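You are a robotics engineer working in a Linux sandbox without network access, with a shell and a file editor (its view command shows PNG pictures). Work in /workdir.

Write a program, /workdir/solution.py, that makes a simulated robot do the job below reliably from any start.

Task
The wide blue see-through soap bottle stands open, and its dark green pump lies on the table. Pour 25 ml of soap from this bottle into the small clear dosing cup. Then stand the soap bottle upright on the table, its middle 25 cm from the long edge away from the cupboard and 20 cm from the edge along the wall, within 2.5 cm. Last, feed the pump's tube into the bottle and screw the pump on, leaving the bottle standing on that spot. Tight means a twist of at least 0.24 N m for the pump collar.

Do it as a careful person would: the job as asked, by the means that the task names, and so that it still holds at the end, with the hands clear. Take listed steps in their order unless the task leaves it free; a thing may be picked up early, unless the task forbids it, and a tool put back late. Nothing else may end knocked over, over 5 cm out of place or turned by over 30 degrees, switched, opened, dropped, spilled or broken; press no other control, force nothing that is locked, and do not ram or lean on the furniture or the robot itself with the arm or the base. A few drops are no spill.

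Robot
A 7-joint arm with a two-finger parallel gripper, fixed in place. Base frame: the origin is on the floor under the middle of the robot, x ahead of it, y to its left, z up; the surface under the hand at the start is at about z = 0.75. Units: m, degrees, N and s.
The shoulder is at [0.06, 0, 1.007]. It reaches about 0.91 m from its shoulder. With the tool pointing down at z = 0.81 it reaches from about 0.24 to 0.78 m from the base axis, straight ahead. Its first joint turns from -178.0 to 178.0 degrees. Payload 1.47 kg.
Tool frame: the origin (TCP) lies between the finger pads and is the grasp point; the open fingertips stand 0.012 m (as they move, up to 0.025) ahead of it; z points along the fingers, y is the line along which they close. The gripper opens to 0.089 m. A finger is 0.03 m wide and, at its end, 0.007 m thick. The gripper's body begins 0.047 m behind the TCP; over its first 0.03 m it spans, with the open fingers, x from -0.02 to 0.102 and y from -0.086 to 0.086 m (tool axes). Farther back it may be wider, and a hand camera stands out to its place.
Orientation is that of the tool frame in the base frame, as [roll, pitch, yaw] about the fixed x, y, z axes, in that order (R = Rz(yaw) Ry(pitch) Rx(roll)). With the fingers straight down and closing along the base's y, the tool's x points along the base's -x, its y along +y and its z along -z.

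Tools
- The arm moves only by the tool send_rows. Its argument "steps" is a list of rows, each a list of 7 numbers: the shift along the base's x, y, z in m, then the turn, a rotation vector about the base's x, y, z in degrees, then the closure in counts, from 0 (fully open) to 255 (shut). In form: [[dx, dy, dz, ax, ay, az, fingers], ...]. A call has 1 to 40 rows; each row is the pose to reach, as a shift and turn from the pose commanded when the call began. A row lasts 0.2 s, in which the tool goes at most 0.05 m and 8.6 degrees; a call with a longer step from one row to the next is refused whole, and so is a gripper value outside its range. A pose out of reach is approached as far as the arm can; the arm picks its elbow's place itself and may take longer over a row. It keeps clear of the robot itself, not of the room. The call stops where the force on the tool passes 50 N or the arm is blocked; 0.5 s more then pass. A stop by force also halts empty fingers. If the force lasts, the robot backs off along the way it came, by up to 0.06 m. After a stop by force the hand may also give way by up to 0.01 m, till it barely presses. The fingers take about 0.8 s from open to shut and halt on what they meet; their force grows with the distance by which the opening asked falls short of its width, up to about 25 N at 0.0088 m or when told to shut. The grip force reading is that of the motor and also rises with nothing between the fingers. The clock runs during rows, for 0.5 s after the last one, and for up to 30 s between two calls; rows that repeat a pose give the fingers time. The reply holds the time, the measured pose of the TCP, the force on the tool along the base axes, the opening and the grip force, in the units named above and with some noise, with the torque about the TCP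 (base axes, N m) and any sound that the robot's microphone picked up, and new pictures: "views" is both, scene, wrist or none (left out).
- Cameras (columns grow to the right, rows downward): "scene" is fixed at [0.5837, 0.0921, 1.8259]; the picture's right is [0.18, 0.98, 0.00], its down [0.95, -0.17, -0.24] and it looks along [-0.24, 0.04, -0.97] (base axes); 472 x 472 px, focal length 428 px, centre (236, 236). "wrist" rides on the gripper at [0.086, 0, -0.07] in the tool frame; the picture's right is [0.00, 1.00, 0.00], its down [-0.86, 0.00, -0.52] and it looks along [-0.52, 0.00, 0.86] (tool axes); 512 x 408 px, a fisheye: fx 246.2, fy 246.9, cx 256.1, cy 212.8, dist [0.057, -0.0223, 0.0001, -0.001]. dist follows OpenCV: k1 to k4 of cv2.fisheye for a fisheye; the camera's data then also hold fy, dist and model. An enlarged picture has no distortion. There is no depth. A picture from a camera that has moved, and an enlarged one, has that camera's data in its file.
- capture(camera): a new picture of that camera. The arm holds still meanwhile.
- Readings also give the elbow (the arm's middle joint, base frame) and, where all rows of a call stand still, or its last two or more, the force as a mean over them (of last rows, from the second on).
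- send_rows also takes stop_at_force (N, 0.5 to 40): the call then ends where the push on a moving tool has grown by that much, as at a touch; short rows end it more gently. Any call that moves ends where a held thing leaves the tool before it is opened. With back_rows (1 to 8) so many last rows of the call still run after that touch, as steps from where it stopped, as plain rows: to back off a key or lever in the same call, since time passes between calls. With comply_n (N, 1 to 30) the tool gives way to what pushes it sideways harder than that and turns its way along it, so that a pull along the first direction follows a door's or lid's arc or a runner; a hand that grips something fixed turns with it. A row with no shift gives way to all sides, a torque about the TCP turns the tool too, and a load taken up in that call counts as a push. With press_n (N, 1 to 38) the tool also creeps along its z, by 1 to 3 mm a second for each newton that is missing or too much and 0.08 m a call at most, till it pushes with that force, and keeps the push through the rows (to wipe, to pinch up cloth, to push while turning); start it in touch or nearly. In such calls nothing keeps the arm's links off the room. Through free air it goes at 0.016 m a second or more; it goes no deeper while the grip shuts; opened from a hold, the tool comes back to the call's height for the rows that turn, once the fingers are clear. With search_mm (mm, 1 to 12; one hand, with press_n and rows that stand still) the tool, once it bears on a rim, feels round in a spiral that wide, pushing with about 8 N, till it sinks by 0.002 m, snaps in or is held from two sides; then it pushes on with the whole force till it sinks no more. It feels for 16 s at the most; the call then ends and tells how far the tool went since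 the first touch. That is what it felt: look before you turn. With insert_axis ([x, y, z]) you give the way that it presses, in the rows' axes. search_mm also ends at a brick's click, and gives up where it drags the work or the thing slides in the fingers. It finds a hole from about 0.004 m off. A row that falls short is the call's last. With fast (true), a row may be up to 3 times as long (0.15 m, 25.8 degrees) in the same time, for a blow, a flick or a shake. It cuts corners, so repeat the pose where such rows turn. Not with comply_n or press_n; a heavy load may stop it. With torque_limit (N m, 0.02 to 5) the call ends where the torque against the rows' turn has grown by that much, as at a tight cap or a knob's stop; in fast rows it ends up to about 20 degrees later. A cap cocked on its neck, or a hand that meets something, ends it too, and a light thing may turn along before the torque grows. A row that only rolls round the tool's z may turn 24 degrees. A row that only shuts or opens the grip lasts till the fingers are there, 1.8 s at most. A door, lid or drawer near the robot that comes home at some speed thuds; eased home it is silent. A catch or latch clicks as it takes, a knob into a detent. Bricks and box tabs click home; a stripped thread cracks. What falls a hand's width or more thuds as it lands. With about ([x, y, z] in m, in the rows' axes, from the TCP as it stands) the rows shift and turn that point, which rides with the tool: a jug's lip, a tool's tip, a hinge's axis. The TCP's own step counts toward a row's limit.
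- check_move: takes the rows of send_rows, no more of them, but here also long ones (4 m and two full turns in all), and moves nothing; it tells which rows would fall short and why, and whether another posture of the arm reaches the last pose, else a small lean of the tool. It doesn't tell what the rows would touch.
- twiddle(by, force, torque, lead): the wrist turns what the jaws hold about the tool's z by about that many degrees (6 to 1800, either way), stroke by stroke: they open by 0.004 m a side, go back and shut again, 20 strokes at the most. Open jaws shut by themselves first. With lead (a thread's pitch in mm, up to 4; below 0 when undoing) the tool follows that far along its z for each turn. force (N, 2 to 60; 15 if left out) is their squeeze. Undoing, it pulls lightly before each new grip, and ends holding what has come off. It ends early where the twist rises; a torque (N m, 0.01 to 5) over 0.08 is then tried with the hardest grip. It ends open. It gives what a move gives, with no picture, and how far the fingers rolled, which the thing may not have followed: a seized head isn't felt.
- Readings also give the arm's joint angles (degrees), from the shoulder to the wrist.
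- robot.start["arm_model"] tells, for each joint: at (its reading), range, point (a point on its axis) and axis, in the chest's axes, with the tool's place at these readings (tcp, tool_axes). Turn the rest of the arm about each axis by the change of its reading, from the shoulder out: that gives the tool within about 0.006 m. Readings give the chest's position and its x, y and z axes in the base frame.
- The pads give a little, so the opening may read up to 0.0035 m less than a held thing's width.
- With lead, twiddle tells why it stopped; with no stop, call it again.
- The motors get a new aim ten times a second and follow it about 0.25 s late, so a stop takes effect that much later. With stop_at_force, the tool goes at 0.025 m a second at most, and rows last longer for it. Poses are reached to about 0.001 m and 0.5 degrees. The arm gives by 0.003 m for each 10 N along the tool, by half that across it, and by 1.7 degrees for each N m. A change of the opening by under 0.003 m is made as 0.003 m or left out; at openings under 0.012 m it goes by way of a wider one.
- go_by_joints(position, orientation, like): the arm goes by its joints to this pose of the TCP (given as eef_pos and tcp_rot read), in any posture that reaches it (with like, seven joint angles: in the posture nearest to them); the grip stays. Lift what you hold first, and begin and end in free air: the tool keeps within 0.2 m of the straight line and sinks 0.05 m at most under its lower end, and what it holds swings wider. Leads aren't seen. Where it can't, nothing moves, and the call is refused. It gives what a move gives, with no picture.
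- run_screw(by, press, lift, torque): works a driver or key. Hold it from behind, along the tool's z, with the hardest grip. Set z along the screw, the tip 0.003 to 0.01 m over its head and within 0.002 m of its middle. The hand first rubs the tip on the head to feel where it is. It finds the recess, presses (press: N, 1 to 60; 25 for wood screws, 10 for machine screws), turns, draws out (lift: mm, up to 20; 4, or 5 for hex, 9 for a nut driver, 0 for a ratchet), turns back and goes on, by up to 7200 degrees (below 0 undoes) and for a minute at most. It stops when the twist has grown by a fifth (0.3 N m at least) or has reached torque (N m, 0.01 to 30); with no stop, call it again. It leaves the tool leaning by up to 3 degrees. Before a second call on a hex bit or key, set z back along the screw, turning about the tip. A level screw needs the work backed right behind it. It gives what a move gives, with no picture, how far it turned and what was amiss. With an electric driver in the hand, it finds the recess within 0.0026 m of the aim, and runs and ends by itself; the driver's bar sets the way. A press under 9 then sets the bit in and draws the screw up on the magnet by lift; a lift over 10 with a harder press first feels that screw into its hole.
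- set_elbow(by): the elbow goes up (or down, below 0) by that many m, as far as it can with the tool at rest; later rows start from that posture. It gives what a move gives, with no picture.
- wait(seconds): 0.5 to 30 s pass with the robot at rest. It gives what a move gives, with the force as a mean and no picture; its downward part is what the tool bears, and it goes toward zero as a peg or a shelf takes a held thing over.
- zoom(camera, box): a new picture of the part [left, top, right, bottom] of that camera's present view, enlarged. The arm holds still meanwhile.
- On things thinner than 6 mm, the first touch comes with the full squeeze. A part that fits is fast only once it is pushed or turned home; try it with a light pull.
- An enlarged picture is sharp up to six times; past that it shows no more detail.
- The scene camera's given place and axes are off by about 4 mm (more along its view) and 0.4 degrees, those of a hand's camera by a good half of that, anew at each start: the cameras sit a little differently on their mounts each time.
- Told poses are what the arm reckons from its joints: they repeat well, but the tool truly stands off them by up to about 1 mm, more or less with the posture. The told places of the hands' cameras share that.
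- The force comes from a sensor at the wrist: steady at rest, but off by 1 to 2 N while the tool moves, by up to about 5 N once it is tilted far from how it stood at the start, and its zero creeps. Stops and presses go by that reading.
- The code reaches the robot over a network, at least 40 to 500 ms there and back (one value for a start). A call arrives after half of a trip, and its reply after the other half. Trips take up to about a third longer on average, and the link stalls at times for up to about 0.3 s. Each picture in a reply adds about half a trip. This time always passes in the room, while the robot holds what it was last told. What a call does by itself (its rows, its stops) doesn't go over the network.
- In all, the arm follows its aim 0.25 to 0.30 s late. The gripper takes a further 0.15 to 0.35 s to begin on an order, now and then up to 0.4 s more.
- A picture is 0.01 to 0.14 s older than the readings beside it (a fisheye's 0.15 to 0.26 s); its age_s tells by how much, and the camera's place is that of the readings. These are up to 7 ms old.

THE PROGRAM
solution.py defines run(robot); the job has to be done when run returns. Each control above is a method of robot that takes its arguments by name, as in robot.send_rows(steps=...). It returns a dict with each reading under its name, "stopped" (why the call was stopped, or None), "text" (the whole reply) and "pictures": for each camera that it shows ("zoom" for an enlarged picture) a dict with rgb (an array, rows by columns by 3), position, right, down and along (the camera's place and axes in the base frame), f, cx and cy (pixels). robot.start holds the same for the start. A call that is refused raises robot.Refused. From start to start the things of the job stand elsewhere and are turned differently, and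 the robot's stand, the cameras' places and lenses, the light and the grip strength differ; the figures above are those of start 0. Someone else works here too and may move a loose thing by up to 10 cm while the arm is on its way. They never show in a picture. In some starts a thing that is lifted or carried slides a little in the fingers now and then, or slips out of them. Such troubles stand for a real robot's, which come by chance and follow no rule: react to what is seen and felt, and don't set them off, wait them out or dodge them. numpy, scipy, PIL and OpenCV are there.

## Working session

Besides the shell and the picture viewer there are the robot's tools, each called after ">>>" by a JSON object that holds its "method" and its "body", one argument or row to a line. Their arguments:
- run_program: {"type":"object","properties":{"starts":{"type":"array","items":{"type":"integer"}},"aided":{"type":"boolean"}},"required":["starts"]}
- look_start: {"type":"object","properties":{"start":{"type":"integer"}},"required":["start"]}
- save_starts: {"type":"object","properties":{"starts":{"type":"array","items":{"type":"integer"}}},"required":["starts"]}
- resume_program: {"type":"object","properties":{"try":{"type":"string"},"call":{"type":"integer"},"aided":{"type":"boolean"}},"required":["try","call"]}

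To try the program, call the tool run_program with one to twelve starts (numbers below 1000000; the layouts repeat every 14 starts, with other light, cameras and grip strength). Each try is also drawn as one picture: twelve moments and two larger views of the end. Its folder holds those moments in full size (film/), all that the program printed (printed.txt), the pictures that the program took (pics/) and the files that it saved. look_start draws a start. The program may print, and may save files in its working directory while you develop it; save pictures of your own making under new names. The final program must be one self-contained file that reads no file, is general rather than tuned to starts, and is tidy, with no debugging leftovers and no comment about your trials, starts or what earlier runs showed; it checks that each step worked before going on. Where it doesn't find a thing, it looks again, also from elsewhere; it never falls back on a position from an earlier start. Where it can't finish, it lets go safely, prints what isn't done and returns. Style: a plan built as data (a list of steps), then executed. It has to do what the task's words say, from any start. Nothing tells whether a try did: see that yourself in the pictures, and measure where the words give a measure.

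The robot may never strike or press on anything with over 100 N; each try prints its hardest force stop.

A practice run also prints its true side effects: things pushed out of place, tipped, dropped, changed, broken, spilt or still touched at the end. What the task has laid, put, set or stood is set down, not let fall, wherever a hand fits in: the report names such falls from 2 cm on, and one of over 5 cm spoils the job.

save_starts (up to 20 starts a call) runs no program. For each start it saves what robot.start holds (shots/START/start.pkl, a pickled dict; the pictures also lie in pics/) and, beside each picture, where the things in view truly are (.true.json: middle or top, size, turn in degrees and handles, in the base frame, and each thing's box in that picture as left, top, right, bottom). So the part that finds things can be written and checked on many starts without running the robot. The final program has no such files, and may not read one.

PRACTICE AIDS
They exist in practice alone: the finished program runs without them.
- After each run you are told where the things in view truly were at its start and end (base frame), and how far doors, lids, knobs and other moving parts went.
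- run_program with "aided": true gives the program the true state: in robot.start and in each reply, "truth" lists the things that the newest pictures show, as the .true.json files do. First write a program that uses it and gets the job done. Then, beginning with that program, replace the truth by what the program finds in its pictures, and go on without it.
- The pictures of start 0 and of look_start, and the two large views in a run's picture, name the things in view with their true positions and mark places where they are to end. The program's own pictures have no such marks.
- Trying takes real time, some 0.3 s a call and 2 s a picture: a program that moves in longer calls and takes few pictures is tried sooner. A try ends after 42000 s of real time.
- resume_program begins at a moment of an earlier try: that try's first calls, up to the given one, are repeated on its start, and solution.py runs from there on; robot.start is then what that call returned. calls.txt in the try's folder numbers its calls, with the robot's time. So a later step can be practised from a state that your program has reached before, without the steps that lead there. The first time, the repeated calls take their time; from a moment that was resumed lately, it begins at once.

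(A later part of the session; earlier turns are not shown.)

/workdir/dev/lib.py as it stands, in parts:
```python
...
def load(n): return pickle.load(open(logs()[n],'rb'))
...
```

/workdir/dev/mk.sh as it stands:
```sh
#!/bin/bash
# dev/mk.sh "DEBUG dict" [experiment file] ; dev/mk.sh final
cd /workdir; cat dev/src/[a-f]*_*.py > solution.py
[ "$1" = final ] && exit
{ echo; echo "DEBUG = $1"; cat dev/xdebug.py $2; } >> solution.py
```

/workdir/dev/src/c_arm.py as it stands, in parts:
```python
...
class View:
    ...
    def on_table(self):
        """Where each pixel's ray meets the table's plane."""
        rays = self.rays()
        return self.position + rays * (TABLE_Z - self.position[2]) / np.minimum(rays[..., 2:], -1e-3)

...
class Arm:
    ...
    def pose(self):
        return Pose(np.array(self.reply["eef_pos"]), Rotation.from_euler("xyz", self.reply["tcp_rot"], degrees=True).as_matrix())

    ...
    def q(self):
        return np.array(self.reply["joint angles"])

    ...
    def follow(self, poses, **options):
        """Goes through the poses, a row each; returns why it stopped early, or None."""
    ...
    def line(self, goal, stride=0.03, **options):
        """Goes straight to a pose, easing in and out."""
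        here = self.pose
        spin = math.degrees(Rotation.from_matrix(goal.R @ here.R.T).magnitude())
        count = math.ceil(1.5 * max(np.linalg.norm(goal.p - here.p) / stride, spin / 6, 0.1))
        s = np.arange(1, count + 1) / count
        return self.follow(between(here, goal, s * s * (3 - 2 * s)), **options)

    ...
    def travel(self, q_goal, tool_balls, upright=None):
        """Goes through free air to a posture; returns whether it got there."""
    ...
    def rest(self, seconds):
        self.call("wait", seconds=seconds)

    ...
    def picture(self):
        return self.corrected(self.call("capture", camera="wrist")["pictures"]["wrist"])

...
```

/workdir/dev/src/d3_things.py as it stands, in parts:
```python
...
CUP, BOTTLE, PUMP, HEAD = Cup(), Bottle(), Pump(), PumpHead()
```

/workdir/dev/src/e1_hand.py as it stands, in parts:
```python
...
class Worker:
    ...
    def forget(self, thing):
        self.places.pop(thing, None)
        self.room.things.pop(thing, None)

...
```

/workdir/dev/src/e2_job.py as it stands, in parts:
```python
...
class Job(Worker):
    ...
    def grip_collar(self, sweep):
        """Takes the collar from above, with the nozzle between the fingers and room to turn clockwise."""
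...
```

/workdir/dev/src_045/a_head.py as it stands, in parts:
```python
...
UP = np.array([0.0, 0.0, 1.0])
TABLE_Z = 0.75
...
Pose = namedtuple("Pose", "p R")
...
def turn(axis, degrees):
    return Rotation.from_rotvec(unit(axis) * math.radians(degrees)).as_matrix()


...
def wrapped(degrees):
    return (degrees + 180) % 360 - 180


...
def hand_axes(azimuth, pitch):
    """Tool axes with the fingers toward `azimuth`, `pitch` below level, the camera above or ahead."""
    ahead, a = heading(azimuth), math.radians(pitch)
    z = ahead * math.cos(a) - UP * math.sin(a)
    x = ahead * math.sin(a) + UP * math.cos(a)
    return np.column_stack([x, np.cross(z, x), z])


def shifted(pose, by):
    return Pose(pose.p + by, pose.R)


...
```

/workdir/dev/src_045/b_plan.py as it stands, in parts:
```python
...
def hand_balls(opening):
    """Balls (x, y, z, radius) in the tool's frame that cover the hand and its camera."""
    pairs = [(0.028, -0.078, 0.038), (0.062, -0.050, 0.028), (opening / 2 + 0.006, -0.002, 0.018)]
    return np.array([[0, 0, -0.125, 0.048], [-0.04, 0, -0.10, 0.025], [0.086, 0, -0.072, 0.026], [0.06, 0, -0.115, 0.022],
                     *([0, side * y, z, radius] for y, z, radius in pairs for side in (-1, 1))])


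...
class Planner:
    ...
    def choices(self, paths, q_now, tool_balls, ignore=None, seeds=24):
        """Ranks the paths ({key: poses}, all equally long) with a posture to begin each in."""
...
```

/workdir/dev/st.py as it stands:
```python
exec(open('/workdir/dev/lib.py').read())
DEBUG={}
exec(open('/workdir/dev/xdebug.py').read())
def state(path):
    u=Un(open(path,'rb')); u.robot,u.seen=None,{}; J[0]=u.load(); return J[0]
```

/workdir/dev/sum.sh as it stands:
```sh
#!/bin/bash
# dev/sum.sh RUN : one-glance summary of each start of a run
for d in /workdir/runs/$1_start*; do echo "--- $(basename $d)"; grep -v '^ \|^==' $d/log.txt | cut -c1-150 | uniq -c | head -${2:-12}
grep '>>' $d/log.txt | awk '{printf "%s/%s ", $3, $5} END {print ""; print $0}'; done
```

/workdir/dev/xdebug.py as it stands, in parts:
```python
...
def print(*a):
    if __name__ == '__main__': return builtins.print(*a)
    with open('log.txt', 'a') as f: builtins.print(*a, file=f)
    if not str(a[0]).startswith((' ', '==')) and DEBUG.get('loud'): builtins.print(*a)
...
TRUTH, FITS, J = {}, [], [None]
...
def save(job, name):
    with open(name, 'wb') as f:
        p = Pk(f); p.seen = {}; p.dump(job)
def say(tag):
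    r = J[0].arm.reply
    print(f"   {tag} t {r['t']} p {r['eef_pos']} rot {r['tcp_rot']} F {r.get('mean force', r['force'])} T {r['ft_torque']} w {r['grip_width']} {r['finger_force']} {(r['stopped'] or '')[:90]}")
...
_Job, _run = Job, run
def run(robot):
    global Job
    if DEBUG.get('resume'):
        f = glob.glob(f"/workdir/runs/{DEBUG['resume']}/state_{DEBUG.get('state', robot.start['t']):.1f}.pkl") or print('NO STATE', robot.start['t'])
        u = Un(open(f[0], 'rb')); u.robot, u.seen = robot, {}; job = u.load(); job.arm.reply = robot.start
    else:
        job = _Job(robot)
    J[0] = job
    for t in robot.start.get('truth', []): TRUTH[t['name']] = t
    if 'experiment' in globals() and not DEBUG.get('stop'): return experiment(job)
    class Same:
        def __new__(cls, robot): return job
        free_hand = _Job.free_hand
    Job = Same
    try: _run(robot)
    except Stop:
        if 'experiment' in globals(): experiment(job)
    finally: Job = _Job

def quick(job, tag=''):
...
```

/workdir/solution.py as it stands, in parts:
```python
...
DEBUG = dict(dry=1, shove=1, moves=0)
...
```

```bash
cd /workdir && for r in 029 030 031 032 033 035 036 037; do d=$(ls -d runs/${r}_*); echo "== $d"; grep -v "fit " $d/log.txt | sed 's/bottle \[[^]]*\] //; s/pivot \[[^]]*\]//; s/swivel.*//; s/at \[[^]]*\]//' | cut -c1-330 | head -24; done
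```

```text
== runs/029_start2
   start: yaw 142.0 tilt 0 collar -30.0 rel -172.0  
   narrow t 256.2 p [0.5383, 0.4496, 0.9182] rot [-179.9, -0.2, -29.2] F [-0.13, 0.56, -0.22] T [-0.08, -0.02, 0.0] w 0.0238 0.1 
   send_rows{'stop_at_force': 4} t 258.1 p [0.5388, 0.4498, 0.9124] rot [-179.9, -0.2, -29.2] F [-0.4, 0.4, 0.6] T [-0.08, -0.06, 0.01] w 0.0238 0.1 stopped in row 7: the force on the tool changed by as much as was asked; the commanded pos
   down t 258.1 p [0.5388, 0.4498, 0.9124] rot [-179.9, -0.2, -29.2] F [-0.4, 0.4, 0.6] T [-0.08, -0.06, 0.01] w 0.0238 0.1 stopped in row 7: the force on the tool changed by as much as was asked; the commanded pos
   down: yaw 142.0 tilt 0 collar -30.0 rel -172.0  
   shut t 259.7 p [0.5388, 0.4504, 0.9143] rot [-179.8, -0.3, -29.2] F [-0.05, 0.99, 1.69] T [-0.1, -0.04, 0.0] w 0.0188 28.0 
   shut: yaw 142.0 tilt 0 collar -30.0 rel -172.0  
   send_rows{'press_n': 38} t 263.4 p [0.5403, 0.4519, 0.9141] rot [-179.2, -0.4, -29.3] F [-6.57, -5.06, 31.81] T [-0.61, 0.51, -0.02] w 0.0188 27.8 
   pressed: yaw 142.0 tilt 0 collar -30.0 rel -172.0  
   send_rows{'press_n': 38} t 265.1 p [0.5406, 0.4526, 0.9141] rot [-179.1, -0.6, -31.1] F [-8.1, -5.2, 38.2] T [-0.64, 0.29, 0.02] w 0.0188 27.5 
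   spun: yaw 141.0 tilt 0 collar -31.0 rel -172.0  
   send_rows{'press_n': 38} t 266.9 p [0.5409, 0.4529, 0.9142] rot [-179.1, -0.8, -33.0] F [-5.4, -4.2, 37.6] T [-0.76, 0.3, 0.14] w 0.0188 27.8 
   spun: yaw 140.0 tilt 0 collar -32.0 rel -172.0  
   send_rows{'press_n': 38} t 268.6 p [0.5414, 0.4533, 0.9141] rot [-178.8, -0.8, -35.1] F [-3.4, -1.2, 36.9] T [-0.98, 0.35, 0.16] w 0.0188 28.4 
   spun: yaw 139.0 tilt 0 collar -33.0 rel -172.0  
   send_rows{'press_n': 38} t 270.4 p [0.5417, 0.4535, 0.9141] rot [-178.9, -0.9, -36.9] F [-1.2, 0.0, 36.4] T [-0.98, 0.38, 0.17] w 0.0188 27.2 
   spun: yaw 138.0 tilt 0 collar -34.0 rel -172.0  
   send_rows{'press_n': 38} t 272.1 p [0.5418, 0.4534, 0.914] rot [-179.0, -0.7, -38.8] F [-2.7, -0.7, 37.6] T [-0.95, 0.26, 0.17] w 0.0188 27.7 
   spun: yaw 138.0 tilt 0 collar -34.0 rel -172.0  
   send_rows{'press_n': 1} t 274.9 p [0.5383, 0.4499, 0.9145] rot [-179.5, -0.1, -39.3] F [0.77, 1.58, 8.43] T [-0.15, -0.19, 0.02] w 0.0188 27.9 
   end: yaw 138.0 tilt 0 collar -34.0 rel -172.0  
== runs/030_start2
   start: yaw 142.0 tilt 0 collar -30.0 rel -172.0  
   narrow t 258.0 p [0.5388, 0.4498, 0.9223] rot [-179.9, 0.1, -29.5] F [-0.2, 0.6, 0.1] T [-0.1, -0.03, 0.01] w 0.0228 0.1 
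   send_rows{'stop_at_force': 4} t 260.2 p [0.5388, 0.4502, 0.9126] rot [180.0, -0.3, -29.6] F [-0.1, 1.0, 0.7] T [-0.11, -0.04, 0.01] w 0.0228 0.4 stopped in row 8: the force on the tool changed by as much as was asked; the commanded pos
   down: yaw 142.0 tilt 0 collar -30.0 rel -172.0  
   send_rows{'press_n': 38} t 264.0 p [0.5419, 0.4525, 0.8826] rot [-178.3, -0.4, -29.4] F [-3.72, -3.14, 24.89] T [0.27, -0.17, 0.05] w 0.0545 19.2 
   pressed: yaw 142.0 tilt 2 collar -30.0 rel -172.0  
   send_rows{'press_n': 38} t 265.7 p [0.5447, 0.4579, 0.88] rot [-176.1, -0.5, -33.8] F [-2.3, 1.7, 34.4] T [0.74, -0.29, 0.09] w 0.0568 17.1 
   spun: yaw 140.0 tilt 4 collar -32.0 rel -172.0  
   send_rows{'press_n': 38} t 267.9 p [0.5453, 0.4597, 0.8809] rot [-175.9, 0.1, -38.9] F [-0.3, -0.3, 2.9] T [-0.14, -0.11, -0.01] w 0.0545 18.4 stopped in row 5: the arm was blocked (hand on something outside); the commanded pose is n
   spun: yaw 138.0 tilt 2 collar -34.0 rel -172.0  
   send_rows{'press_n': 38} t 269.7 p [0.5504, 0.468, 0.8777] rot [-173.1, 0.4, -43.5] F [-2.1, 0.3, 27.8] T [0.37, -0.32, 0.09] w 0.0584 16.5 
   spun: yaw 133.0 tilt 4 collar -39.0 rel -172.0  
   send_rows{'press_n': 38} t 271.1 p [0.552, 0.4701, 0.8799] rot [-172.5, 0.4, -45.2] F [-0.8, -0.2, 4.2] T [-0.2, 0.05, -0.01] w 0.0551 18.0 stopped in row 4: the held thing left the tool; the commanded pose is now the measured one
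   spun: yaw 132.0 tilt 0 collar -40.0 rel -172.0  
   send_rows{'press_n': 1} t 273.9 p [0.5513, 0.4696, 0.8807] rot [-173.0, 0.4, -45.2] F [-0.94, 0.05, 2.05] T [-0.28, 0.11, -0.01] w 0.0548 18.4 
   end: yaw 132.0 tilt 0 collar -40.0 rel -172.0  
== runs/031_start2
   A t 257.1 p [0.539, 0.4496, 0.8978] rot [180.0, 0.1, -29.5] F [-0.04, 0.8, -0.04] T [-0.13, 0.0, 0.01] w 0.0271 27.3 
   send_rows{'press_n': 26} t 260.7 p [0.5413, 0.452, 0.8972] rot [-179.2, -0.5, -29.5] F [-3.96, -2.91, 22.08] T [-0.32, 0.24, 0.01] w 0.0271 27.0 
   pressed: yaw 142.0 tilt 0 collar -30.0 rel -172.0  
   send_rows{'press_n': 26} t 262.4 p [0.5417, 0.4535, 0.8967] rot [-178.8, -0.5, -34.0] F [-2.9, -0.9, 25.6] T [-0.18, 0.08, 0.19] w 0.0271 28.1 
   spun: yaw 139.0 tilt 0 collar -34.0 rel -173.0  
   send_rows{'press_n': 26} t 264.1 p [0.5422, 0.4541, 0.8964] rot [-178.7, -0.7, -39.0] F [-1.6, -0.3, 25.9] T [-0.21, 0.04, 0.2] w 0.0277 27.6 
   spun: yaw 136.0 tilt 0 collar -38.0 rel -174.0  
   send_rows{'press_n': 30} t 265.9 p [0.5425, 0.4541, 0.8941] rot [-178.5, -0.2, -43.9] F [-1.7, 0.5, 27.7] T [-0.25, 0.04, 0.23] w 0.0281 27.2 
   spun: yaw 135.0 tilt 0 collar -40.0 rel -175.0  
   send_rows{'press_n': 30} t 267.6 p [0.5426, 0.4542, 0.8881] rot [-178.5, 0.0, -49.1] F [-1.9, 0.9, 25.3] T [-0.17, 0.05, 0.08] w 0.0281 27.8 
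   spun: yaw 134.0 tilt 0 collar -40.0 rel -174.0  
   send_rows{'press_n': 34} t 269.4 p [0.5436, 0.4543, 0.8848] rot [-178.8, -0.3, -53.7] F [-0.8, 0.1, 33.1] T [-0.47, 0.33, 0.22] w 0.0281 27.9 
   spun: yaw 132.0 tilt 0 collar -43.0 rel -175.0  
   send_rows{'press_n': 34} t 271.1 p [0.5446, 0.4538, 0.8848] rot [-178.8, -0.2, -58.8] F [-0.4, -1.3, 34.3] T [-0.48, 0.35, 0.29] w 0.0281 27.2 
   spun: yaw 127.0 tilt 0 collar -48.0 rel -175.0  
   send_rows{'press_n': 38} t 273.0 p [0.5454, 0.4536, 0.8846] rot [-178.7, 0.1, -63.8] F [-0.2, -1.6, 37.8] T [-0.48, 0.51, 0.22] w 0.0281 27.9 
   spun: yaw 122.0 tilt 0 collar -53.0 rel -175.0  
   send_rows{'press_n': 38} t 274.7 p [0.546, 0.4528, 0.8845] rot [-178.8, 0.1, -69.0] F [-0.7, -2.7, 38.2] T [-0.69, 0.51, 0.33] w 0.0281 28.0 
   spun: yaw 117.0 tilt 0 collar -58.0 rel -175.0  
   send_rows{'press_n': 38} t 276.5 p [0.5461, 0.4525, 0.8844] rot [-178.8, 0.3, -73.7] F [-0.5, -3.5, 38.5] T [-0.64, 0.55, 0.32] w 0.0281 28.0 
   spun: yaw 113.0 tilt 0 collar -62.0 rel -175.0  
   send_rows{'press_n': 1} t 279.2 p [0.5394, 0.4498, 0.8853] rot [-179.7, 0.0, -74.3] F [1.68, 0.86, 8.67] T [-0.01, -0.06, -0.03] w 0.0281 28.0 
   end: yaw 112.0 tilt 0 collar -63.0 rel -175.0  
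== runs/032_start2
   send_rows{'press_n': 24} t 260.4 p [0.5404, 0.4516, 0.8957] rot [-179.4, -0.4, -29.4] F [-4.33, -2.83, 20.73] T [-0.4, 0.26, 0.0] w 0.0271 28.0 
   pressed: yaw 142.0 tilt 0 collar -30.0 rel -172.0  
    undo 0.3:-0.10 0.3:-0.08 0.7:-0.09 1.1:-0.08 1.2:-0.06 1.4:-0.13 1.5:-0.10 1.7:-0.13 1.9:-0.12 2.0:-0.10 2.4:-0.13 2.7:-0.10 3.0:-0.18 3.0:-0.16 3.2:-0.19 3.9:-0.04 4.1:-0.18 4.1:-0.17 4.2:-0.20 4.9:-0.20 4.9:-0.17 5.0:-0.19 5.6:-0.21 5.7:-0.18 dz -0.5
   undo: yaw 147.0 tilt 0 collar -25.0 rel -172.0  
    undo 1.7:-0.22 4.0:-0.21 6.1:-0.17 8.1:-0.14 dz 0.2
   undo: yaw 150.0 tilt 0 collar -17.0 rel -167.0  
    redo -0.4:0.10 -1.2:0.12 -2.6:0.11 -3.4:0.16 -4.5:0.16 -5.4:0.19 -6.2:0.19 -7.4:0.19 -8.3:0.19 -9.4:0.20 dz -1.1
   redo: yaw 149.0 tilt 0 collar -24.0 rel -173.0  
    redo -0.2:0.19 -0.9:0.21 -1.5:0.18 -1.8:0.16 -2.4:0.22 -2.9:0.22 -3.5:0.22 -3.6:0.21 -4.2:0.24 -4.8:0.21 -5.4:0.23 -6.0:0.23 -6.1:0.21 -6.7:0.23 -7.2:0.24 -7.9:0.23 -8.5:0.24 -8.5:0.21 -9.2:0.22 -9.8:0.23 -10.4:0.24 -11.0:0.22 -11.2:0.20 -11.8:0.23 dz -0.9
   redo: yaw 141.0 tilt 0 collar -34.0 rel -175.0  
    undo 0.0:0.21 0.0:0.05 0.0:0.05 0.3:-0.08 0.6:-0.16 0.6:-0.13 1.0:-0.15 1.0:-0.14 1.2:-0.15 1.2:-0.14 1.8:-0.19 1.9:-0.16 2.2:-0.17 2.8:-0.19 2.8:-0.16 2.9:-0.14 3.5:-0.20 3.6:-0.17 3.7:-0.18 4.3:-0.20 4.4:-0.17 4.4:-0.15 4.6:-0.17 5.2:-0.21 dz -1.0
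   undo: yaw 143.0 tilt 0 collar -31.0 rel -174.0  
    redo -0.3:0.12 -1.3:0.24 -2.4:0.21 -3.0:0.23 -4.1:0.24 -5.3:0.21 -5.9:0.24 -7.0:0.24 -8.2:0.21 -9.4:0.20 dz -0.5
   redo: yaw 135.0 tilt 0 collar -39.0 rel -174.0  
   hard t 341.9 p [0.5446, 0.4526, 0.8851] rot [-178.7, -0.4, -45.8] F [0.0, -1.8, 30.7] T [-0.61, 0.3, 0.26] w 0.0277 27.8 
   spun: yaw 131.0 tilt 0 collar -44.0 rel -175.0  
   hard t 343.7 p [0.5456, 0.4533, 0.8848] rot [-178.7, -0.3, -50.6] F [-0.8, -1.8, 37.4] T [-0.63, 0.32, 0.31] w 0.0277 27.7 
   spun: yaw 126.0 tilt 0 collar -48.0 rel -174.0  
   hard t 345.4 p [0.5466, 0.4529, 0.8849] rot [-178.5, -0.2, -55.6] F [0.4, -2.7, 38.7] T [-0.8, 0.37, 0.31] w 0.0277 27.5 
   spun: yaw 121.0 tilt 0 collar -53.0 rel -174.0  
   pressed: yaw 120.0 tilt 0 collar -54.0 rel -174.0  
    undo 0.0:-0.01 0.4:-0.07 0.4:-0.05 0.7:-0.09 0.8:-0.06 1.1:-0.05 1.4:-0.11 1.5:-0.08 2.0:-0.11 2.1:-0.08 2.4:-0.08 2.6:-0.11 2.7:-0.08 2.9:-0.09 3.1:-0.16 3.8:-0.13 3.8:-0.10 3.9:-0.09 4.1:-0.16 4.2:-0.18 4.8:-0.20 4.9:-0.17 5.5:-0.20 5.6:-0.18 5.6:-0.15 5.7:-0.20 6.2:-0.21 6.3:-0.17 6.8:-0.23 6.8:-0.20 dz -0.5
   undo: yaw 127.0 tilt 0 collar -48.0 rel -175.0  
== runs/033_start2
   start: rel -172.12 (turned 10.0) z 0.8967 w 0.0271 
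   M1: rel -173.25 (turned 10.0) z 0.896 w 0.0271 
   M1: rel -173.88 (turned 10.0) z 0.8957 w 0.0277 
   M1: rel -174.12 (turned 10.0) z 0.8955 w 0.0277 
   M2 t 321.5 p [0.5488, 0.4565, 0.8957] rot [-179.4, -0.5, -32.9] F [0.1, 0.1, 15.8] T [-0.25, 0.13, 0.13] w 0.0271 28.1 
   M2 18: rel -174.50 (turned 9.0) z 0.8962 w 0.0271 
   M2 t 335.5 p [0.5493, 0.4568, 0.896] rot [-179.4, -0.3, -46.1] F [0.2, -0.3, 15.9] T [-0.27, -0.08, 0.16] w 0.0271 27.8 
   M2 18: rel -174.88 (turned 10.0) z 0.896 w 0.0271 
   M2 t 349.3 p [0.5489, 0.4559, 0.8959] rot [-179.3, -0.2, -58.9] F [1.1, 0.0, 16.2] T [-0.26, 0.2, 0.14] w 0.0271 27.8 
   M2 18: rel -175.12 (turned 9.0) z 0.896 w 0.0271 
   M2 t 375.4 p [0.5493, 0.4566, 0.8965] rot [-179.1, 0.5, -71.9] F [0.2, 0.1, 21.2] T [-0.22, 0.05, 0.19] w 0.0271 27.6 
   M2 24: rel -175.50 (turned 10.0) z 0.8969 w 0.0271 
   M2 t 389.0 p [0.5483, 0.4568, 0.8957] rot [-179.2, 0.9, -84.9] F [-0.2, 1.0, 21.5] T [-0.11, 0.1, 0.2] w 0.0271 27.6 
   M2 24: rel -176.25 (turned 10.0) z 0.8958 w 0.0271 
   M2 t 402.6 p [0.5488, 0.4556, 0.8954] rot [-179.6, 1.0, -97.9] F [0.1, -0.3, 21.7] T [-0.17, 0.08, 0.19] w 0.0271 27.9 
   M2 24: rel -176.12 (turned 10.0) z 0.8955 w 0.0271 
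   M2 t 433.1 p [0.5502, 0.4567, 0.8955] rot [179.5, -1.5, 71.3] F [-1.5, 0.4, 26.7] T [-0.02, 0.03, 0.2] w 0.0271 27.5 
   M2 30: rel -176.38 (turned 10.0) z 0.8955 w 0.0271 
   M2 t 446.8 p [0.5485, 0.4551, 0.8849] rot [179.9, -1.2, 58.6] F [-0.8, -0.1, 22.6] T [-0.11, 0.0, 0.23] w 0.0271 27.8 
   M2 30: rel -177.00 (turned 10.0) z 0.8852 w 0.0271 
   M2 t 460.4 p [0.5497, 0.4552, 0.8847] rot [179.9, -1.2, 45.5] F [-1.5, -1.3, 28.2] T [-0.28, 0.11, 0.27] w 0.0271 27.8 
   M2 30: rel -177.12 (turned 9.0) z 0.8853 w 0.0271 
== runs/035_start2
   limits [-175.  175.]
   flick 2.1 t 261.7 p [0.5417, 0.4514, 0.8969] rot [-179.2, 0.2, -79.1] F [-1.3, -0.4, 15.2] T [-0.21, -0.13, 0.09] w 0.0271 28.3 
   18 25 2: rel -173.38 (turned 10.0) z 0.8972 w 0.0271 
   flick 2.1 t 293.3 p [0.5425, 0.4494, 0.8967] rot [179.6, -1.0, 61.9] F [-0.5, 0.5, 16.1] T [-0.07, -0.06, 0.16] w 0.0271 28.0 
   18 25 2: rel -173.62 (turned 10.0) z 0.8967 w 0.0271 
== runs/036_start2
   slow t 272.8 p [0.544, 0.4535, 0.8964] rot [-179.7, -1.7, 29.7] F [0.1, 1.5, 21.6] T [-0.25, -0.08, 0.19] w 0.0277 28.2 
   slow: rel -174.88 (turned 9.0) z 0.8964 w 0.0277 
    loosened -166.0 9
   mid t 311.7 p [0.5445, 0.4531, 0.8955] rot [-179.1, -0.9, -23.6] F [1.0, 0.4, 21.2] T [-0.17, -0.1, 0.21] w 0.0277 28.3 
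   mid: rel -177.12 (turned 10.0) z 0.8955 w 0.0277 
    loosened -177.0 16
   quick t 355.5 p [0.5457, 0.4521, 0.8972] rot [-179.0, -1.3, -15.2] F [1.8, -0.3, 20.7] T [-0.16, -0.14, 0.17] w 0.0271 28.0 
   quick: rel -176.88 (turned 10.0) z 0.8974 w 0.0271 
    loosened -177.0 16
   stopgo t 406.3 p [0.5432, 0.4549, 0.8945] rot [-178.7, -0.9, -11.9] F [0.94, 0.71, 21.74] T [-0.22, -0.13, 0.17] w 0.0277 27.5 
   stopgo: rel -178.38 (turned 9.0) z 0.8948 w 0.0277 
    loosened -178.0 16
== runs/037_start2
   16 9 3 Tz 0.17 F [-0.2, 0.2, 15.7] slid 1.2: rel -175.75 (turned 10.0) z 0.897 w 0.0277 
   16 9 3 Tz 0.14 F [0.9, 0.2, 15.4] slid 1.3: rel -176.62 (turned 10.0) z 0.8963 w 0.0271 
   16 5 2 Tz 0.12 F [0.5, 0.4, 15.4] slid 1.2: rel -176.62 (turned 10.0) z 0.8976 w 0.0271 
   16 15 3 Tz 0.1 F [0.2, 0.7, 15.7] slid 1.6: rel -176.50 (turned 9.0) z 0.8963 w 0.0271 
   19 9 3 Tz 0.15 F [1.0, 1.1, 18.9] slid 2.4: rel -177.50 (turned 9.0) z 0.8959 w 0.0277 
   19 9 2 Tz 0.1 F [2.0, 2.0, 18.3] slid 2.5: rel -178.12 (turned 10.0) z 0.8953 w 0.0277 
   22 9 3 Tz 0.18 F [-1.2, -0.1, 21.5] slid 5.9: rel -178.75 (turned 10.0) z 0.892 w 0.0277 
   22 5 2 Tz 0.2 F [0.3, 0.3, 21.7] slid 3.0: rel -178.88 (turned 9.0) z 0.8953 w 0.0277 
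   22 15 3 Tz 0.22 F [0.4, 0.5, 21.9] slid 3.4: rel -179.50 (turned 9.0) z 0.895 w 0.0277 
   25 9 3 Tz 0.22 F [-0.9, -1.6, 24.7] slid 13.8: rel -179.25 (turned 9.0) z 0.8853 w 0.0277 
```

```bash
cd /workdir && python3 - <<'E'
s=open('dev/xdebug.py').read()
s=s.replace("if 'experiment' in globals() and not DEBUG.get('stop'): return experiment(job)","if 'experiment' in globals() and not DEBUG.get('stop') and not DEBUG.get('after'): return experiment(job)")
s=s.replace("""    try: _run(robot)
    except Stop:""","""    try:
        _run(robot)
        if DEBUG.get('after'):
            job.arm.rest(0.5); save(job, f"state_{job.arm.reply['t']:.1f}.pkl"); print(f"   saved {job.arm.reply['t']:.1f}"); raise Stop
    except Stop:""")
open('dev/xdebug.py','w').write(s)
E
cat > dev/x10.py <<'E'
def relnow(): return wrapped(TRUTH['pump collar']['yaw'] - TRUTH['soap pump bottle']['yaw'] + 90) - 90
def experiment(job):
    arm = job.arm; DEBUG['fits'] = DEBUG['moves'] = 0
    sponge = np.array(TRUTH['sponge']['centre']); job.grip_collar(0); h = arm.pose.p[2] - TABLE_Z
    arm.line(shifted(arm.pose, 0.1 * UP), 0.015)
    balls = np.vstack([hand_balls(0.03), [[0, 0, 0.06, 0.035], [0, 0, 0.115, 0.04]]]); job.forget(HEAD); job.forget(BOTTLE)
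    at = on_table(sponge, 0.032 + h)
    paths = {a: [Pose(at + 0.08 * UP, hand_axes(a, 90)), Pose(at, hand_axes(a, 90)), Pose(at, hand_axes(a - 40, 90)), Pose(at, hand_axes(a + 40, 90))] for a in range(-180, 180, 30)}
    for c in arm.planner.choices(paths, arm.q, hand_balls(0.03))[:5]:
        if arm.travel(c.q, balls, (np.array([0, 0, -1.0]), 25)): break
    else: return print('no way')
    arm.line(shifted(paths[c.key][1], -0.015 * UP), 0.01, stop_at_force=5); say('on sponge'); arm.picture()
    z = arm.reply['ft_torque'][2]
    for press, step, n in ((15, 1.5, 16), (18, 1.5, 12), (18, -2, 22)):
        arm.follow([arm.pose] * 12, press_n=press); out = []; y0 = arm.reply['tcp_rot'][2]
        for i in range(n):
            p = arm.pose; arm.follow([Pose(p.p, turn(UP, -step) @ p.R)], press_n=press)
            out.append(f"{wrapped(arm.reply['tcp_rot'][2] - y0):.0f}/{relnow():.0f}:{arm.reply['ft_torque'][2] - z:.2f}")
        print('creep', press, ' '.join(out), 'z', round(arm.pose.p[2], 4), 'tilt', TRUTH['soap pump bottle']['tilt'])
E
dev/mk.sh "dict(dry=1, after=1, fits=0, save=['screw'])" dev/x10.py; python3 -c "import solution"
```

```text
(no output)
```

>>> {"method": "run_program", "body": {
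  "starts": [28,33],
  "aided": true
}}

```text
start 28: the program ran to its end; ended at 478 s after 223 calls; force stops 0; side effects: soap bottle/cap is still touched; picture: runs/053_start28/film.png
truly, at the start (base frame, m): soap pump bottle middle [0.389, 0.142, 0.817], turned 77.0 degrees; dosing cup middle [0.328, -0.102, 0.774], turned 143.0 degrees; table top top [0.7, 0.025, 0.75], turned 0.0 degrees; white spray button middle [0.556, 0.496, 0.859], slid to -0.0 (shut 0.0, open 0.005); spray hood middle [0.556, 0.496, 0.856], turned -25.0 degrees; spray top middle [0.556, 0.496, 0.803], turned -25.0 degrees; blue spray button middle [0.617, 0.486, 0.874], slid to -0.0 (shut 0.0, open 0.005); spray top middle [0.617, 0.486, 0.811], turned 20.0 degrees; slim spray bottle middle [0.556, 0.496, 0.795], turned -25.0 degrees; tall spray bottle middle [0.617, 0.486, 0.803], turned 20.0 degrees
truly, at the end (base frame, m): soap pump bottle middle [0.48, 0.445, 0.917], turned -63.0 degrees; dosing cup middle [0.328, -0.102, 0.774], turned 143.0 degrees; table top top [0.7, 0.025, 0.75], turned 0.0 degrees; pump swivel middle [0.48, 0.445, 0.993], turned to 0.0 degrees (shut 0.0, open 360.0); soap pump middle [0.484, 0.444, 1.013], slid to -0.0 (shut 0.0, open 0.011); pump collar middle [0.48, 0.445, 0.925], turned -21.0 degrees; white spray button middle [0.556, 0.496, 0.859], slid to -0.0 (shut 0.0, open 0.005); spray hood middle [0.556, 0.496, 0.856], turned -25.0 degrees; blue spray button middle [0.617, 0.486, 0.874], slid to -0.0 (shut 0.0, open 0.005); spray top middle [0.556, 0.496, 0.803], turned -25.0 degrees; spray top middle [0.617, 0.486, 0.811], turned 20.0 degrees; slim spray bottle middle [0.556, 0.496, 0.795], turned -25.0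 degrees; tall spray bottle middle [0.617, 0.486, 0.803], turned 20.0 degrees
truly, parts that move: white spray button slides from 0 (shut) to 5 (open) mm: -0 at the start, -0 to -0 on the way, -0 at the end; blue spray button slides from 0 (shut) to 5 (open) mm: -0 at the start, -0 to -0 on the way, -0 at the end; soap pump slides from 0 (shut) to 11 (open) mm: -0 at the start, -0 to -0 on the way, -0 at the end; kitchen scale tare button slides from 0 (shut) to 2 (open) mm: -0 at the start, -0 to -0 on the way, -0 at the end; pump swivel turns from 0 (shut) to 360 (open) degrees: -0 at the start, -0 to -0 on the way, 0 at the end

start 33: the program ran to its end; ended at 424 s after 238 calls; force stops 0; side effects: soap bottle/cap is still touched; picture: runs/053_start33/film.png
truly, at the start (base frame, m): soap pump bottle middle [0.665, 0.468, 0.817], turned -41.0 degrees; dosing cup middle [0.467, -0.096, 0.774], turned 68.0 degrees; table top top [0.7, -0.025, 0.75], turned 0.0 degrees; pump collar middle [0.654, 0.239, 0.771], turned 0.0 degrees; soap pump middle [0.656, 0.151, 0.76], slid to -0.0 (shut 0.0, open 0.011)
truly, at the end (base frame, m): soap pump bottle middle [0.482, 0.404, 0.917], turned -150.0 degrees; dosing cup middle [0.467, -0.096, 0.774], turned 68.0 degrees; table top top [0.7, -0.025, 0.75], turned 0.0 degrees; pump swivel middle [0.482, 0.404, 0.993], turned to -0.0 degrees (shut 0.0, open 360.0); soap pump middle [0.486, 0.403, 1.013], slid to -0.0 (shut 0.0, open 0.011); pump collar middle [0.482, 0.404, 0.925], turned -16.0 degrees; white spray button middle [0.835, 0.446, 0.859], slid to -0.0 (shut 0.0, open 0.005); spray top middle [0.835, 0.446, 0.803], turned -25.0 degrees; slim spray bottle middle [0.835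, 0.446, 0.795], turned -25.0 degrees
truly, parts that move: soap pump slides from 0 (shut) to 11 (open) mm: -0 at the start, -0 to -0 on the way, -0 at the end; white spray button slides from 0 (shut) to 5 (open) mm: -0 at the start, -0 to -0 on the way, -0 at the end; blue spray button slides from 0 (shut) to 5 (open) mm: -0 at the start, -0 to -0 on the way, -0 at the end; pump swivel turns from 0 (shut) to 360 (open) degrees: -0 at the start, -0 to -0 on the way, -0 at the end; kitchen scale tare button slides from 0 (shut) to 2 (open) mm: -0 at the start, -0 to -0 on the way, -0 at the end
```

```bash
cd /workdir; dev/sum.sh 053; for s in 28 33; do grep "saved" runs/053_start$s/log.txt | tr '\n' ' '; grep wait runs/053_start$s/calls.txt | tail -6 | tr '\n' ';'; echo; done
```

```text
--- 053_start28
      1 Done, with 25.0 ml in the cup.
      1 no way
6.4/-225 6.4/-15 6.4/-163 None/52 2.7/52 2.7/44 2.7/43 2.7/42 None/42 2.7/42 
   >> seat 2.7 rel 42 pivot 0.89 off [-5. -6.] tilt 0 0 share 0.82 tugs 4
--- 053_start33
      1 Done, with 25.0 ml in the cup.
      1 no way
8.9/-135 8.9/76 8.9/-72 8.9/-213 None/-219 3.5/-219 3.5/-226 3.5/-226 3.5/-225 None/-226 3.9/-226 
   >> seat 3.9 rel -226 pivot 0.89 off [-3. -3.] tilt 0 0 share 0.94 tugs 4
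   saved 244.7    saved 277.4    saved 306.2    saved 460.1 123 244.7 s wait;137 277.4 s wait;150 306.2 s wait;214 460.1 s wait;
   saved 195.6    saved 220.4    saved 249.6    saved 275.0    saved 408.6 120 195.6 s wait;133 220.4 s wait;148 249.6 s wait;163 275.0 s wait;229 408.6 s wait;
```

```bash
cd /workdir && cat > dev/t5.py <<'E'
exec(open('/workdir/dev/st.py').read())
job=state('/workdir/runs/053_start28/state_460.1.pkl'); arm=job.arm
job.forget(HEAD); job.forget(BOTTLE)
for xy in ((0.72,-0.15),(0.70,-0.15),(0.68,-0.14),(0.65,-0.14)):
    at=on_table(xy,0.18)
    for up in (0.08,0.04):
        paths = {a: [Pose(at + up * UP, hand_axes(a, 90)), Pose(at, hand_axes(a, 90)), Pose(at, hand_axes(a - 40, 90)), Pose(at, hand_axes(a + 40, 90))] for a in range(-180, 180, 30)}
        c=arm.planner.choices(paths, arm.q, hand_balls(0.03)); print(xy,up,[(round(x.cost,1),x.key) for x in c[:3]], c and c[0].q.round())
import json
for t in json.load(open(glob.glob('/workdir/shots/0/pics/*scene.true.json')[0])):
    if t['name']=='sponge': print(t)
E
python3 dev/t5.py
```

```text
(0.72, -0.15) 0.08 [] []
(0.72, -0.15) 0.04 [] []
(0.7, -0.15) 0.08 [] []
(0.7, -0.15) 0.04 [] []
(0.68, -0.14) 0.08 [] []
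(0.68, -0.14) 0.04 [] []
(0.65, -0.14) 0.08 [] []
(0.65, -0.14) 0.04 [] []Traceback (most recent call last):
  File "/workdir/dev/t5.py", line 11, in <module>
    if t['name']=='sponge': print(t)
       ~^^^^^^^^
TypeError: string indices must be integers, not 'str'
```

```bash
cd /workdir && sed -i 's/^job.forget(HEAD); job.forget(BOTTLE)/job.forget(HEAD); job.forget(BOTTLE); job.room.clutter=None/; /^import json/,$d' dev/t5.py && python3 dev/t5.py; python3 -c "
import json,glob
d=json.load(open(glob.glob('/workdir/shots/0/pics/*scene.true.json')[0])); print(d.keys())
for t in d['things'] if 'things' in d else []:
    if t['name']=='sponge': print(t)"
```

```text
(0.72, -0.15) 0.08 [] []
(0.72, -0.15) 0.04 [] []
(0.7, -0.15) 0.08 [] []
(0.7, -0.15) 0.04 [] []
(0.68, -0.14) 0.08 [] []
(0.68, -0.14) 0.04 [] []
(0.65, -0.14) 0.08 [] []
(0.65, -0.14) 0.04 [] []
dict_keys(['time_s', 'things'])
```

```bash
cd /workdir && sed -i 's/Pose(at, hand_axes(a - 40, 90)), Pose(at, hand_axes(a + 40, 90))/Pose(at, hand_axes(a - 40, 90))/' dev/t5.py dev/x10.py && sed -i 's/; job.room.clutter=None//' dev/t5.py && python3 dev/t5.py; dev/mk.sh "dict(resume='053_start28')" dev/x10.py; sed -i "s/    sponge = np.array(TRUTH\['sponge'\]\['centre'\]);/    arm.overview(); arm.picture(); sponge = np.array(TRUTH['table top']['top']) + [0.02, -0.175, 0];/" dev/x10.py; dev/mk.sh "dict(resume='053_start28')" dev/x10.py
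```

```text
(0.72, -0.15) 0.08 [] []
(0.72, -0.15) 0.04 [(np.float64(1.1), -60), (np.float64(1.1), -90), (np.float64(1.1), -60)] [-13.  48.   0.  45.  -0.  86.  47.]
(0.7, -0.15) 0.08 [(np.float64(1.1), -60), (np.float64(1.1), -60), (np.float64(1.1), -90)] [-13.  43.  -1.  49.   1.  89.  46.]
(0.7, -0.15) 0.04 [(np.float64(1.0), -90), (np.float64(1.0), -90), (np.float64(1.1), -90)] [-13.  41.   0.  58.  -0.  81.  77.]
(0.68, -0.14) 0.08 [(np.float64(1.0), -60), (np.float64(1.0), -60), (np.float64(1.0), -90)] [-13.  35.  -0.  61.   0.  84.  47.]
(0.68, -0.14) 0.04 [(np.float64(1.0), -30), (np.float64(1.0), -120), (np.float64(1.0), -120)] [-12.  34.  -0.  69.   0.  77.  17.]
(0.65, -0.14) 0.08 [(np.float64(1.0), -90), (np.float64(1.0), -90), (np.float64(1.0), -60)] [-13.  27.  -0.  74.   0.  79.  77.]
(0.65, -0.14) 0.04 [(np.float64(0.9), -90), (np.float64(0.9), -60), (np.float64(1.0), -60)] [-14.  27.   0.  80.  -0.  73.  77.]
```

```bash
cd /workdir && sed -i 's/+ \[0.02, -0.175, 0\]/+ [0.012, -0.175, 0]/; s/Pose(at + 0.08 \* UP, hand_axes(a, 90)), Pose(at,/Pose(at + 0.04 * UP, hand_axes(a, 90)), Pose(at,/' dev/x10.py; dev/mk.sh "dict(resume='053_start28')" dev/x10.py; python3 -c "import solution"
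```

```text
(no output)
```

>>> {"method": "resume_program", "body": {
  "try": "053_start28",
  "call": 214,
  "aided": true
}}

```text
start 28: the program ran to its end; ended at 554 s after 68 calls; force stops 0; side effects: soap bottle/cap is still touched; picture: runs/054_start28/film.png
truly, at the start (base frame, m): soap pump bottle middle [0.389, 0.142, 0.817], turned 77.0 degrees; dosing cup middle [0.328, -0.102, 0.774], turned 143.0 degrees; table top top [0.7, 0.025, 0.75], turned 0.0 degrees; white spray button middle [0.556, 0.496, 0.859], slid to -0.0 (shut 0.0, open 0.005); spray hood middle [0.556, 0.496, 0.856], turned -25.0 degrees; spray top middle [0.556, 0.496, 0.803], turned -25.0 degrees; blue spray button middle [0.617, 0.486, 0.874], slid to -0.0 (shut 0.0, open 0.005); spray top middle [0.617, 0.486, 0.811], turned 20.0 degrees; slim spray bottle middle [0.556, 0.496, 0.795], turned -25.0 degrees; tall spray bottle middle [0.617, 0.486, 0.803], turned 20.0 degrees
truly, at the end (base frame, m): soap pump bottle middle [0.714, -0.153, 0.84], turned -132.0 degrees; dosing cup middle [0.328, -0.102, 0.774], turned 143.0 degrees; table top top [0.7, 0.025, 0.75], turned 0.0 degrees; pump swivel middle [0.714, -0.152, 0.916], turned to 0.0 degrees (shut 0.0, open 360.0); soap pump middle [0.714, -0.156, 0.936], slid to -0.0 (shut 0.0, open 0.011); pump collar middle [0.714, -0.153, 0.848], turned -89.0 degrees; sponge middle [0.721, -0.15, 0.763]; bottle cap middle [0.69, -0.285, 0.831], turned -95.0 degrees; jar lid middle [0.59, -0.15, 0.779], turned 0.0 degrees; medium travel bottle middle [0.69, -0.285, 0.793], turned -95.0 degrees; bottle cap middle [0.6, -0.28, 0.831], turned -85.0 degrees; travel jar middle [0.59, -0.15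, 0.766], turned 0.0 degrees; funnel middle [0.795, -0.27, 0.787], turned 110.0 degrees; medium travel bottle middle [0.6, -0.28, 0.793], turned -85.0 degrees; mixing cup middle [0.785, -0.395, 0.8], turned 0.0 degrees; khaki cloth middle [0.997, -0.124, 0.764], its own corners [[0.858, -0.258, 0.753], [1.08, -0.336, 0.753], [1.149, 0.006, 0.753], [0.932, 0.088, 0.753]], 52% lying open
truly, parts that move: white spray button slides from 0 (shut) to 5 (open) mm: -0 at the start, -0 to -0 on the way, -0 at the end; blue spray button slides from 0 (shut) to 5 (open) mm: -0 at the start, -0 to -0 on the way, -0 at the end; soap pump slides from 0 (shut) to 11 (open) mm: -0 at the start, -0 to -0 on the way, -0 at the end; kitchen scale tare button slides from 0 (shut) to 2 (open) mm: -0 at the start, -0 to -0 on the way, -0 at the end; pump swivel turns from 0 (shut) to 360 (open) degrees: 0 at the start, 0 to 0 on the way, 0 at the end
```

```bash
cd /workdir; cat runs/054_start28/log.txt | cut -c1-500
```

```text
   on sponge t 487.1 p [0.7123, -0.1494, 0.9301] rot [179.9, 0.0, -89.9] F [-0.7, -0.2, 0.2] T [0.01, -0.03, -0.01] w 0.0273 28.1 stopped in row 8: the force on the tool changed by as much as was asked; the commanded pos
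creep 15 -2/42:0.02 -3/42:0.05 -4/42:0.06 -6/42:0.08 -7/42:0.10 -9/42:0.13 -11/42:0.14 -12/42:0.15 -13/42:0.16 -15/42:0.16 -16/42:0.17 -18/42:0.17 -19/42:0.17 -21/42:0.19 -22/42:0.18 -24/42:0.18 z 0.9243 tilt 1
creep 18 -1/42:0.19 -3/42:0.21 -4/42:0.21 -6/42:0.22 -8/42:0.23 -8/42:0.23 -10/42:0.22 -12/42:0.23 -13/42:0.22 -15/42:0.23 -16/42:0.24 -18/42:0.22 z 0.9221 tilt 1
creep 18 2/42:0.20 4/42:0.17 6/42:0.13 8/42:0.11 10/42:0.09 11/42:0.07 14/42:0.04 15/42:0.01 18/42:-0.02 19/42:-0.04 21/42:-0.07 23/42:-0.08 25/42:-0.11 27/42:-0.13 29/42:-0.15 31/42:-0.16 33/42:-0.18 35/42:-0.20 37/42:-0.19 39/42:-0.20 41/43:-0.20 43/43:-0.20 z 0.9216 tilt 1
```

```bash
cd /workdir && python3 - <<'E'
s=open('dev/x10.py').read()
s=s.replace("((15, 1.5, 16), (18, 1.5, 12), (18, -2, 22))","((20, 3, 8), (22, 1.5, 8), (24, 1.5, 8), (26, 1.5, 6), (24, -4, 10), (24, -2, 16), (22, 2, 36))")
open('dev/x10.py','w').write(s)
E
dev/mk.sh "dict(resume='053_start28')" dev/x10.py
```

```text
(no output)
```

>>> {"method": "resume_program", "body": {
  "try": "053_start28",
  "call": 214,
  "aided": true
}}

```text
start 28: the program ran to its end; ended at 615 s after 114 calls; force stops 0; side effects: soap bottle/cap is still touched; picture: runs/055_start28/film.png
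truly, at the start (base frame, m): soap pump bottle middle [0.389, 0.142, 0.817], turned 77.0 degrees; dosing cup middle [0.328, -0.102, 0.774], turned 143.0 degrees; table top top [0.7, 0.025, 0.75], turned 0.0 degrees; white spray button middle [0.556, 0.496, 0.859], slid to -0.0 (shut 0.0, open 0.005); spray hood middle [0.556, 0.496, 0.856], turned -25.0 degrees; spray top middle [0.556, 0.496, 0.803], turned -25.0 degrees; blue spray button middle [0.617, 0.486, 0.874], slid to -0.0 (shut 0.0, open 0.005); spray top middle [0.617, 0.486, 0.811], turned 20.0 degrees; slim spray bottle middle [0.556, 0.496, 0.795], turned -25.0 degrees; tall spray bottle middle [0.617, 0.486, 0.803], turned 20.0 degrees
truly, at the end (base frame, m): soap pump bottle middle [0.713, -0.149, 0.837], turned 172.0 degrees; dosing cup middle [0.328, -0.102, 0.774], turned 143.0 degrees; table top top [0.7, 0.025, 0.75], turned 0.0 degrees; pump swivel middle [0.715, -0.15, 0.913], turned to 0.0 degrees (shut 0.0, open 360.0); soap pump middle [0.712, -0.152, 0.933], slid to -0.0 (shut 0.0, open 0.011); pump collar middle [0.713, -0.149, 0.845], turned -146.0 degrees; sponge middle [0.721, -0.151, 0.763]; bottle cap middle [0.69, -0.285, 0.831], turned -95.0 degrees; jar lid middle [0.59, -0.15, 0.779], turned 0.0 degrees; medium travel bottle middle [0.69, -0.285, 0.793], turned -95.0 degrees; bottle cap middle [0.6, -0.28, 0.831], turned -85.0 degrees; travel jar middle [0.59, -0.15, 0.766], turned 0.0 degrees; funnel middle [0.795, -0.27, 0.787], turned 110.0 degrees; medium travel bottle middle [0.6, -0.28, 0.793], turned -85.0 degrees; mixing cup middle [0.785, -0.395, 0.8], turned 0.0 degrees; khaki cloth middle [0.997, -0.124, 0.764], its own corners [[0.858, -0.258, 0.753], [1.08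, -0.336, 0.753], [1.149, 0.006, 0.753], [0.932, 0.088, 0.753]], 52% lying open
truly, parts that move: white spray button slides from 0 (shut) to 5 (open) mm: -0 at the start, -0 to -0 on the way, -0 at the end; blue spray button slides from 0 (shut) to 5 (open) mm: -0 at the start, -0 to -0 on the way, -0 at the end; soap pump slides from 0 (shut) to 11 (open) mm: -0 at the start, -0 to -0 on the way, -0 at the end; pump swivel turns from 0 (shut) to 360 (open) degrees: 0 at the start, 0 to 0 on the way, 0 at the end
```

```bash
cd /workdir; cat runs/055_start28/log.txt | cut -c1-600
```

```text
   on sponge t 485.4 p [0.7115, -0.1492, 0.9301] rot [-180.0, -0.2, -89.8] F [0.0, -0.1, 0.0] T [0.03, 0.07, -0.01] w 0.0273 27.6 stopped in row 8: the force on the tool changed by as much as was asked; the commanded pos
creep 20 -3/42:0.05 -6/42:0.10 -9/42:0.12 -12/43:0.17 -15/42:0.19 -18/42:0.22 -21/42:0.24 -23/42:0.25 z 0.9205 tilt 1
creep 22 -2/42:0.27 -3/42:0.28 -5/42:0.27 -6/42:0.29 -8/42:0.27 -9/42:0.27 -11/42:0.29 -12/42:0.29 z 0.9185 tilt 0
creep 24 -1/42:0.30 -3/42:0.30 -4/42:0.31 -6/42:0.32 -7/42:0.32 -9/42:0.32 -11/42:0.31 -12/42:0.32 z 0.9172 tilt 1
creep 26 -1/42:0.32 -3/42:0.33 -4/42:0.33 -6/42:0.34 -7/42:0.35 -9/42:0.35 z 0.9155 tilt 2
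creep 24 4/42:0.25 8/42:0.21 12/42:0.14 16/42:0.09 20/41:0.04 24/42:-0.01 27/42:-0.05 31/42:-0.10 35/42:-0.13 39/43:-0.17 z 0.9163 tilt 2
creep 24 2/42:-0.18 4/42:-0.19 6/42:-0.20 8/42:-0.21 10/42:-0.20 12/42:-0.23 14/42:-0.23 16/42:-0.24 18/42:-0.25 20/42:-0.26 22/42:-0.26 24/43:-0.27 26/42:-0.29 28/42:-0.30 30/42:-0.30 32/42:-0.31 z 0.9155 tilt 4
creep 22 -2/43:-0.23 -4/43:-0.20 -6/42:-0.17 -8/42:-0.16 -10/42:-0.14 -12/42:-0.12 -14/42:-0.08 -16/42:-0.07 -18/42:-0.04 -19/42:-0.02 -22/42:0.01 -23/42:0.03 -25/42:0.05 -27/42:0.06 -29/42:0.08 -31/42:0.10 -33/42:0.14 -35/42:0.15 -37/42:0.17 -39/42:0.19 -41/42:0.19 -43/42:0.20 -45/42:0.22 -47/42:0.23 -49/42:0.24 -51/42:0.25 -53/42:0.27 -55/42:0.27 -57/42:0.27 -59/42:0.27 -61/42:0.29 -63/42:0.29 -65/41:0.30 -67/42:0.30 -69/42:0.30 -71/42:0.28 z 0.9161 tilt 2
```

```bash
cd /workdir && python3 - <<'E'
s=open('dev/x10.py').read()
s=s.replace("((20, 3, 8), (22, 1.5, 8), (24, 1.5, 8), (26, 1.5, 6), (24, -4, 10), (24, -2, 16), (22, 2, 36))","((20, 3, 8), (22, 1.5, 8), (24, 1.5, 8), (26, 1.5, 6))")
s=s.replace("+ [0.012, -0.175, 0]","+ [0.006, -0.17, 0]").replace("Pose(at + 0.04 * UP, hand","Pose(at + 0.03 * UP, hand")
open('dev/x10.py','w').write(s)
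E
dev/mk.sh "dict(resume='053_start33')" dev/x10.py
```

```text
(no output)
```

>>> {"method": "resume_program", "body": {
  "try": "053_start33",
  "call": 229,
  "aided": true
}}

```text
start 33: the program ran to its end; ended at 470 s after 49 calls; force stops 0; side effects: soap bottle/cap is still touched; picture: runs/056_start33/film.png
truly, at the start (base frame, m): soap pump bottle middle [0.665, 0.468, 0.817], turned -41.0 degrees; dosing cup middle [0.467, -0.096, 0.774], turned 68.0 degrees; table top top [0.7, -0.025, 0.75], turned 0.0 degrees; pump collar middle [0.654, 0.239, 0.771], turned 0.0 degrees; soap pump middle [0.656, 0.151, 0.76], slid to -0.0 (shut 0.0, open 0.011)
truly, at the end (base frame, m): soap pump bottle middle [0.711, -0.193, 0.835], turned 173.0 degrees; dosing cup middle [0.467, -0.096, 0.774], turned 68.0 degrees; table top top [0.7, -0.025, 0.75], turned 0.0 degrees; pump swivel middle [0.714, -0.2, 0.91], turned to -0.0 degrees (shut 0.0, open 360.0); soap pump middle [0.717, -0.206, 0.93], slid to -0.0 (shut 0.0, open 0.011); pump collar middle [0.712, -0.194, 0.843], turned -55.0 degrees; sponge middle [0.718, -0.199, 0.762]; bottle cap middle [0.69, -0.335, 0.831], turned -95.0 degrees; jar lid middle [0.59, -0.2, 0.779], turned 0.0 degrees; medium travel bottle middle [0.69, -0.335, 0.793], turned -95.0 degrees; bottle cap middle [0.6, -0.33, 0.831], turned -85.0 degrees; travel jar middle [0.59, -0.2, 0.766], turned 0.0 degrees; funnel middle [0.795, -0.32, 0.787], turned 110.0 degrees; medium travel bottle middle [0.6, -0.33, 0.793], turned -85.0 degrees; mixing cup middle [0.785, -0.445, 0.8], turned 0.0 degrees; khaki cloth middle [0.997, -0.174, 0.764], its own corners [[0.858, -0.308, 0.753], [1.08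, -0.386, 0.753], [1.149, -0.044, 0.753], [0.932, 0.038, 0.753]], 52% lying open
truly, parts that move: soap pump slides from 0 (shut) to 11 (open) mm: -0 at the start, -0 to -0 on the way, -0 at the end; white spray button slides from 0 (shut) to 5 (open) mm: -0 at the start, -0 to -0 on the way, -0 at the end; blue spray button slides from 0 (shut) to 5 (open) mm: -0 at the start, -0 to -0 on the way, -0 at the end; kitchen scale tare button slides from 0 (shut) to 2 (open) mm: -0 at the start, -0 to -0 on the way, -0 at the end; pump swivel turns from 0 (shut) to 360 (open) degrees: -0 at the start, -0 to -0 on the way, -0 at the end
```

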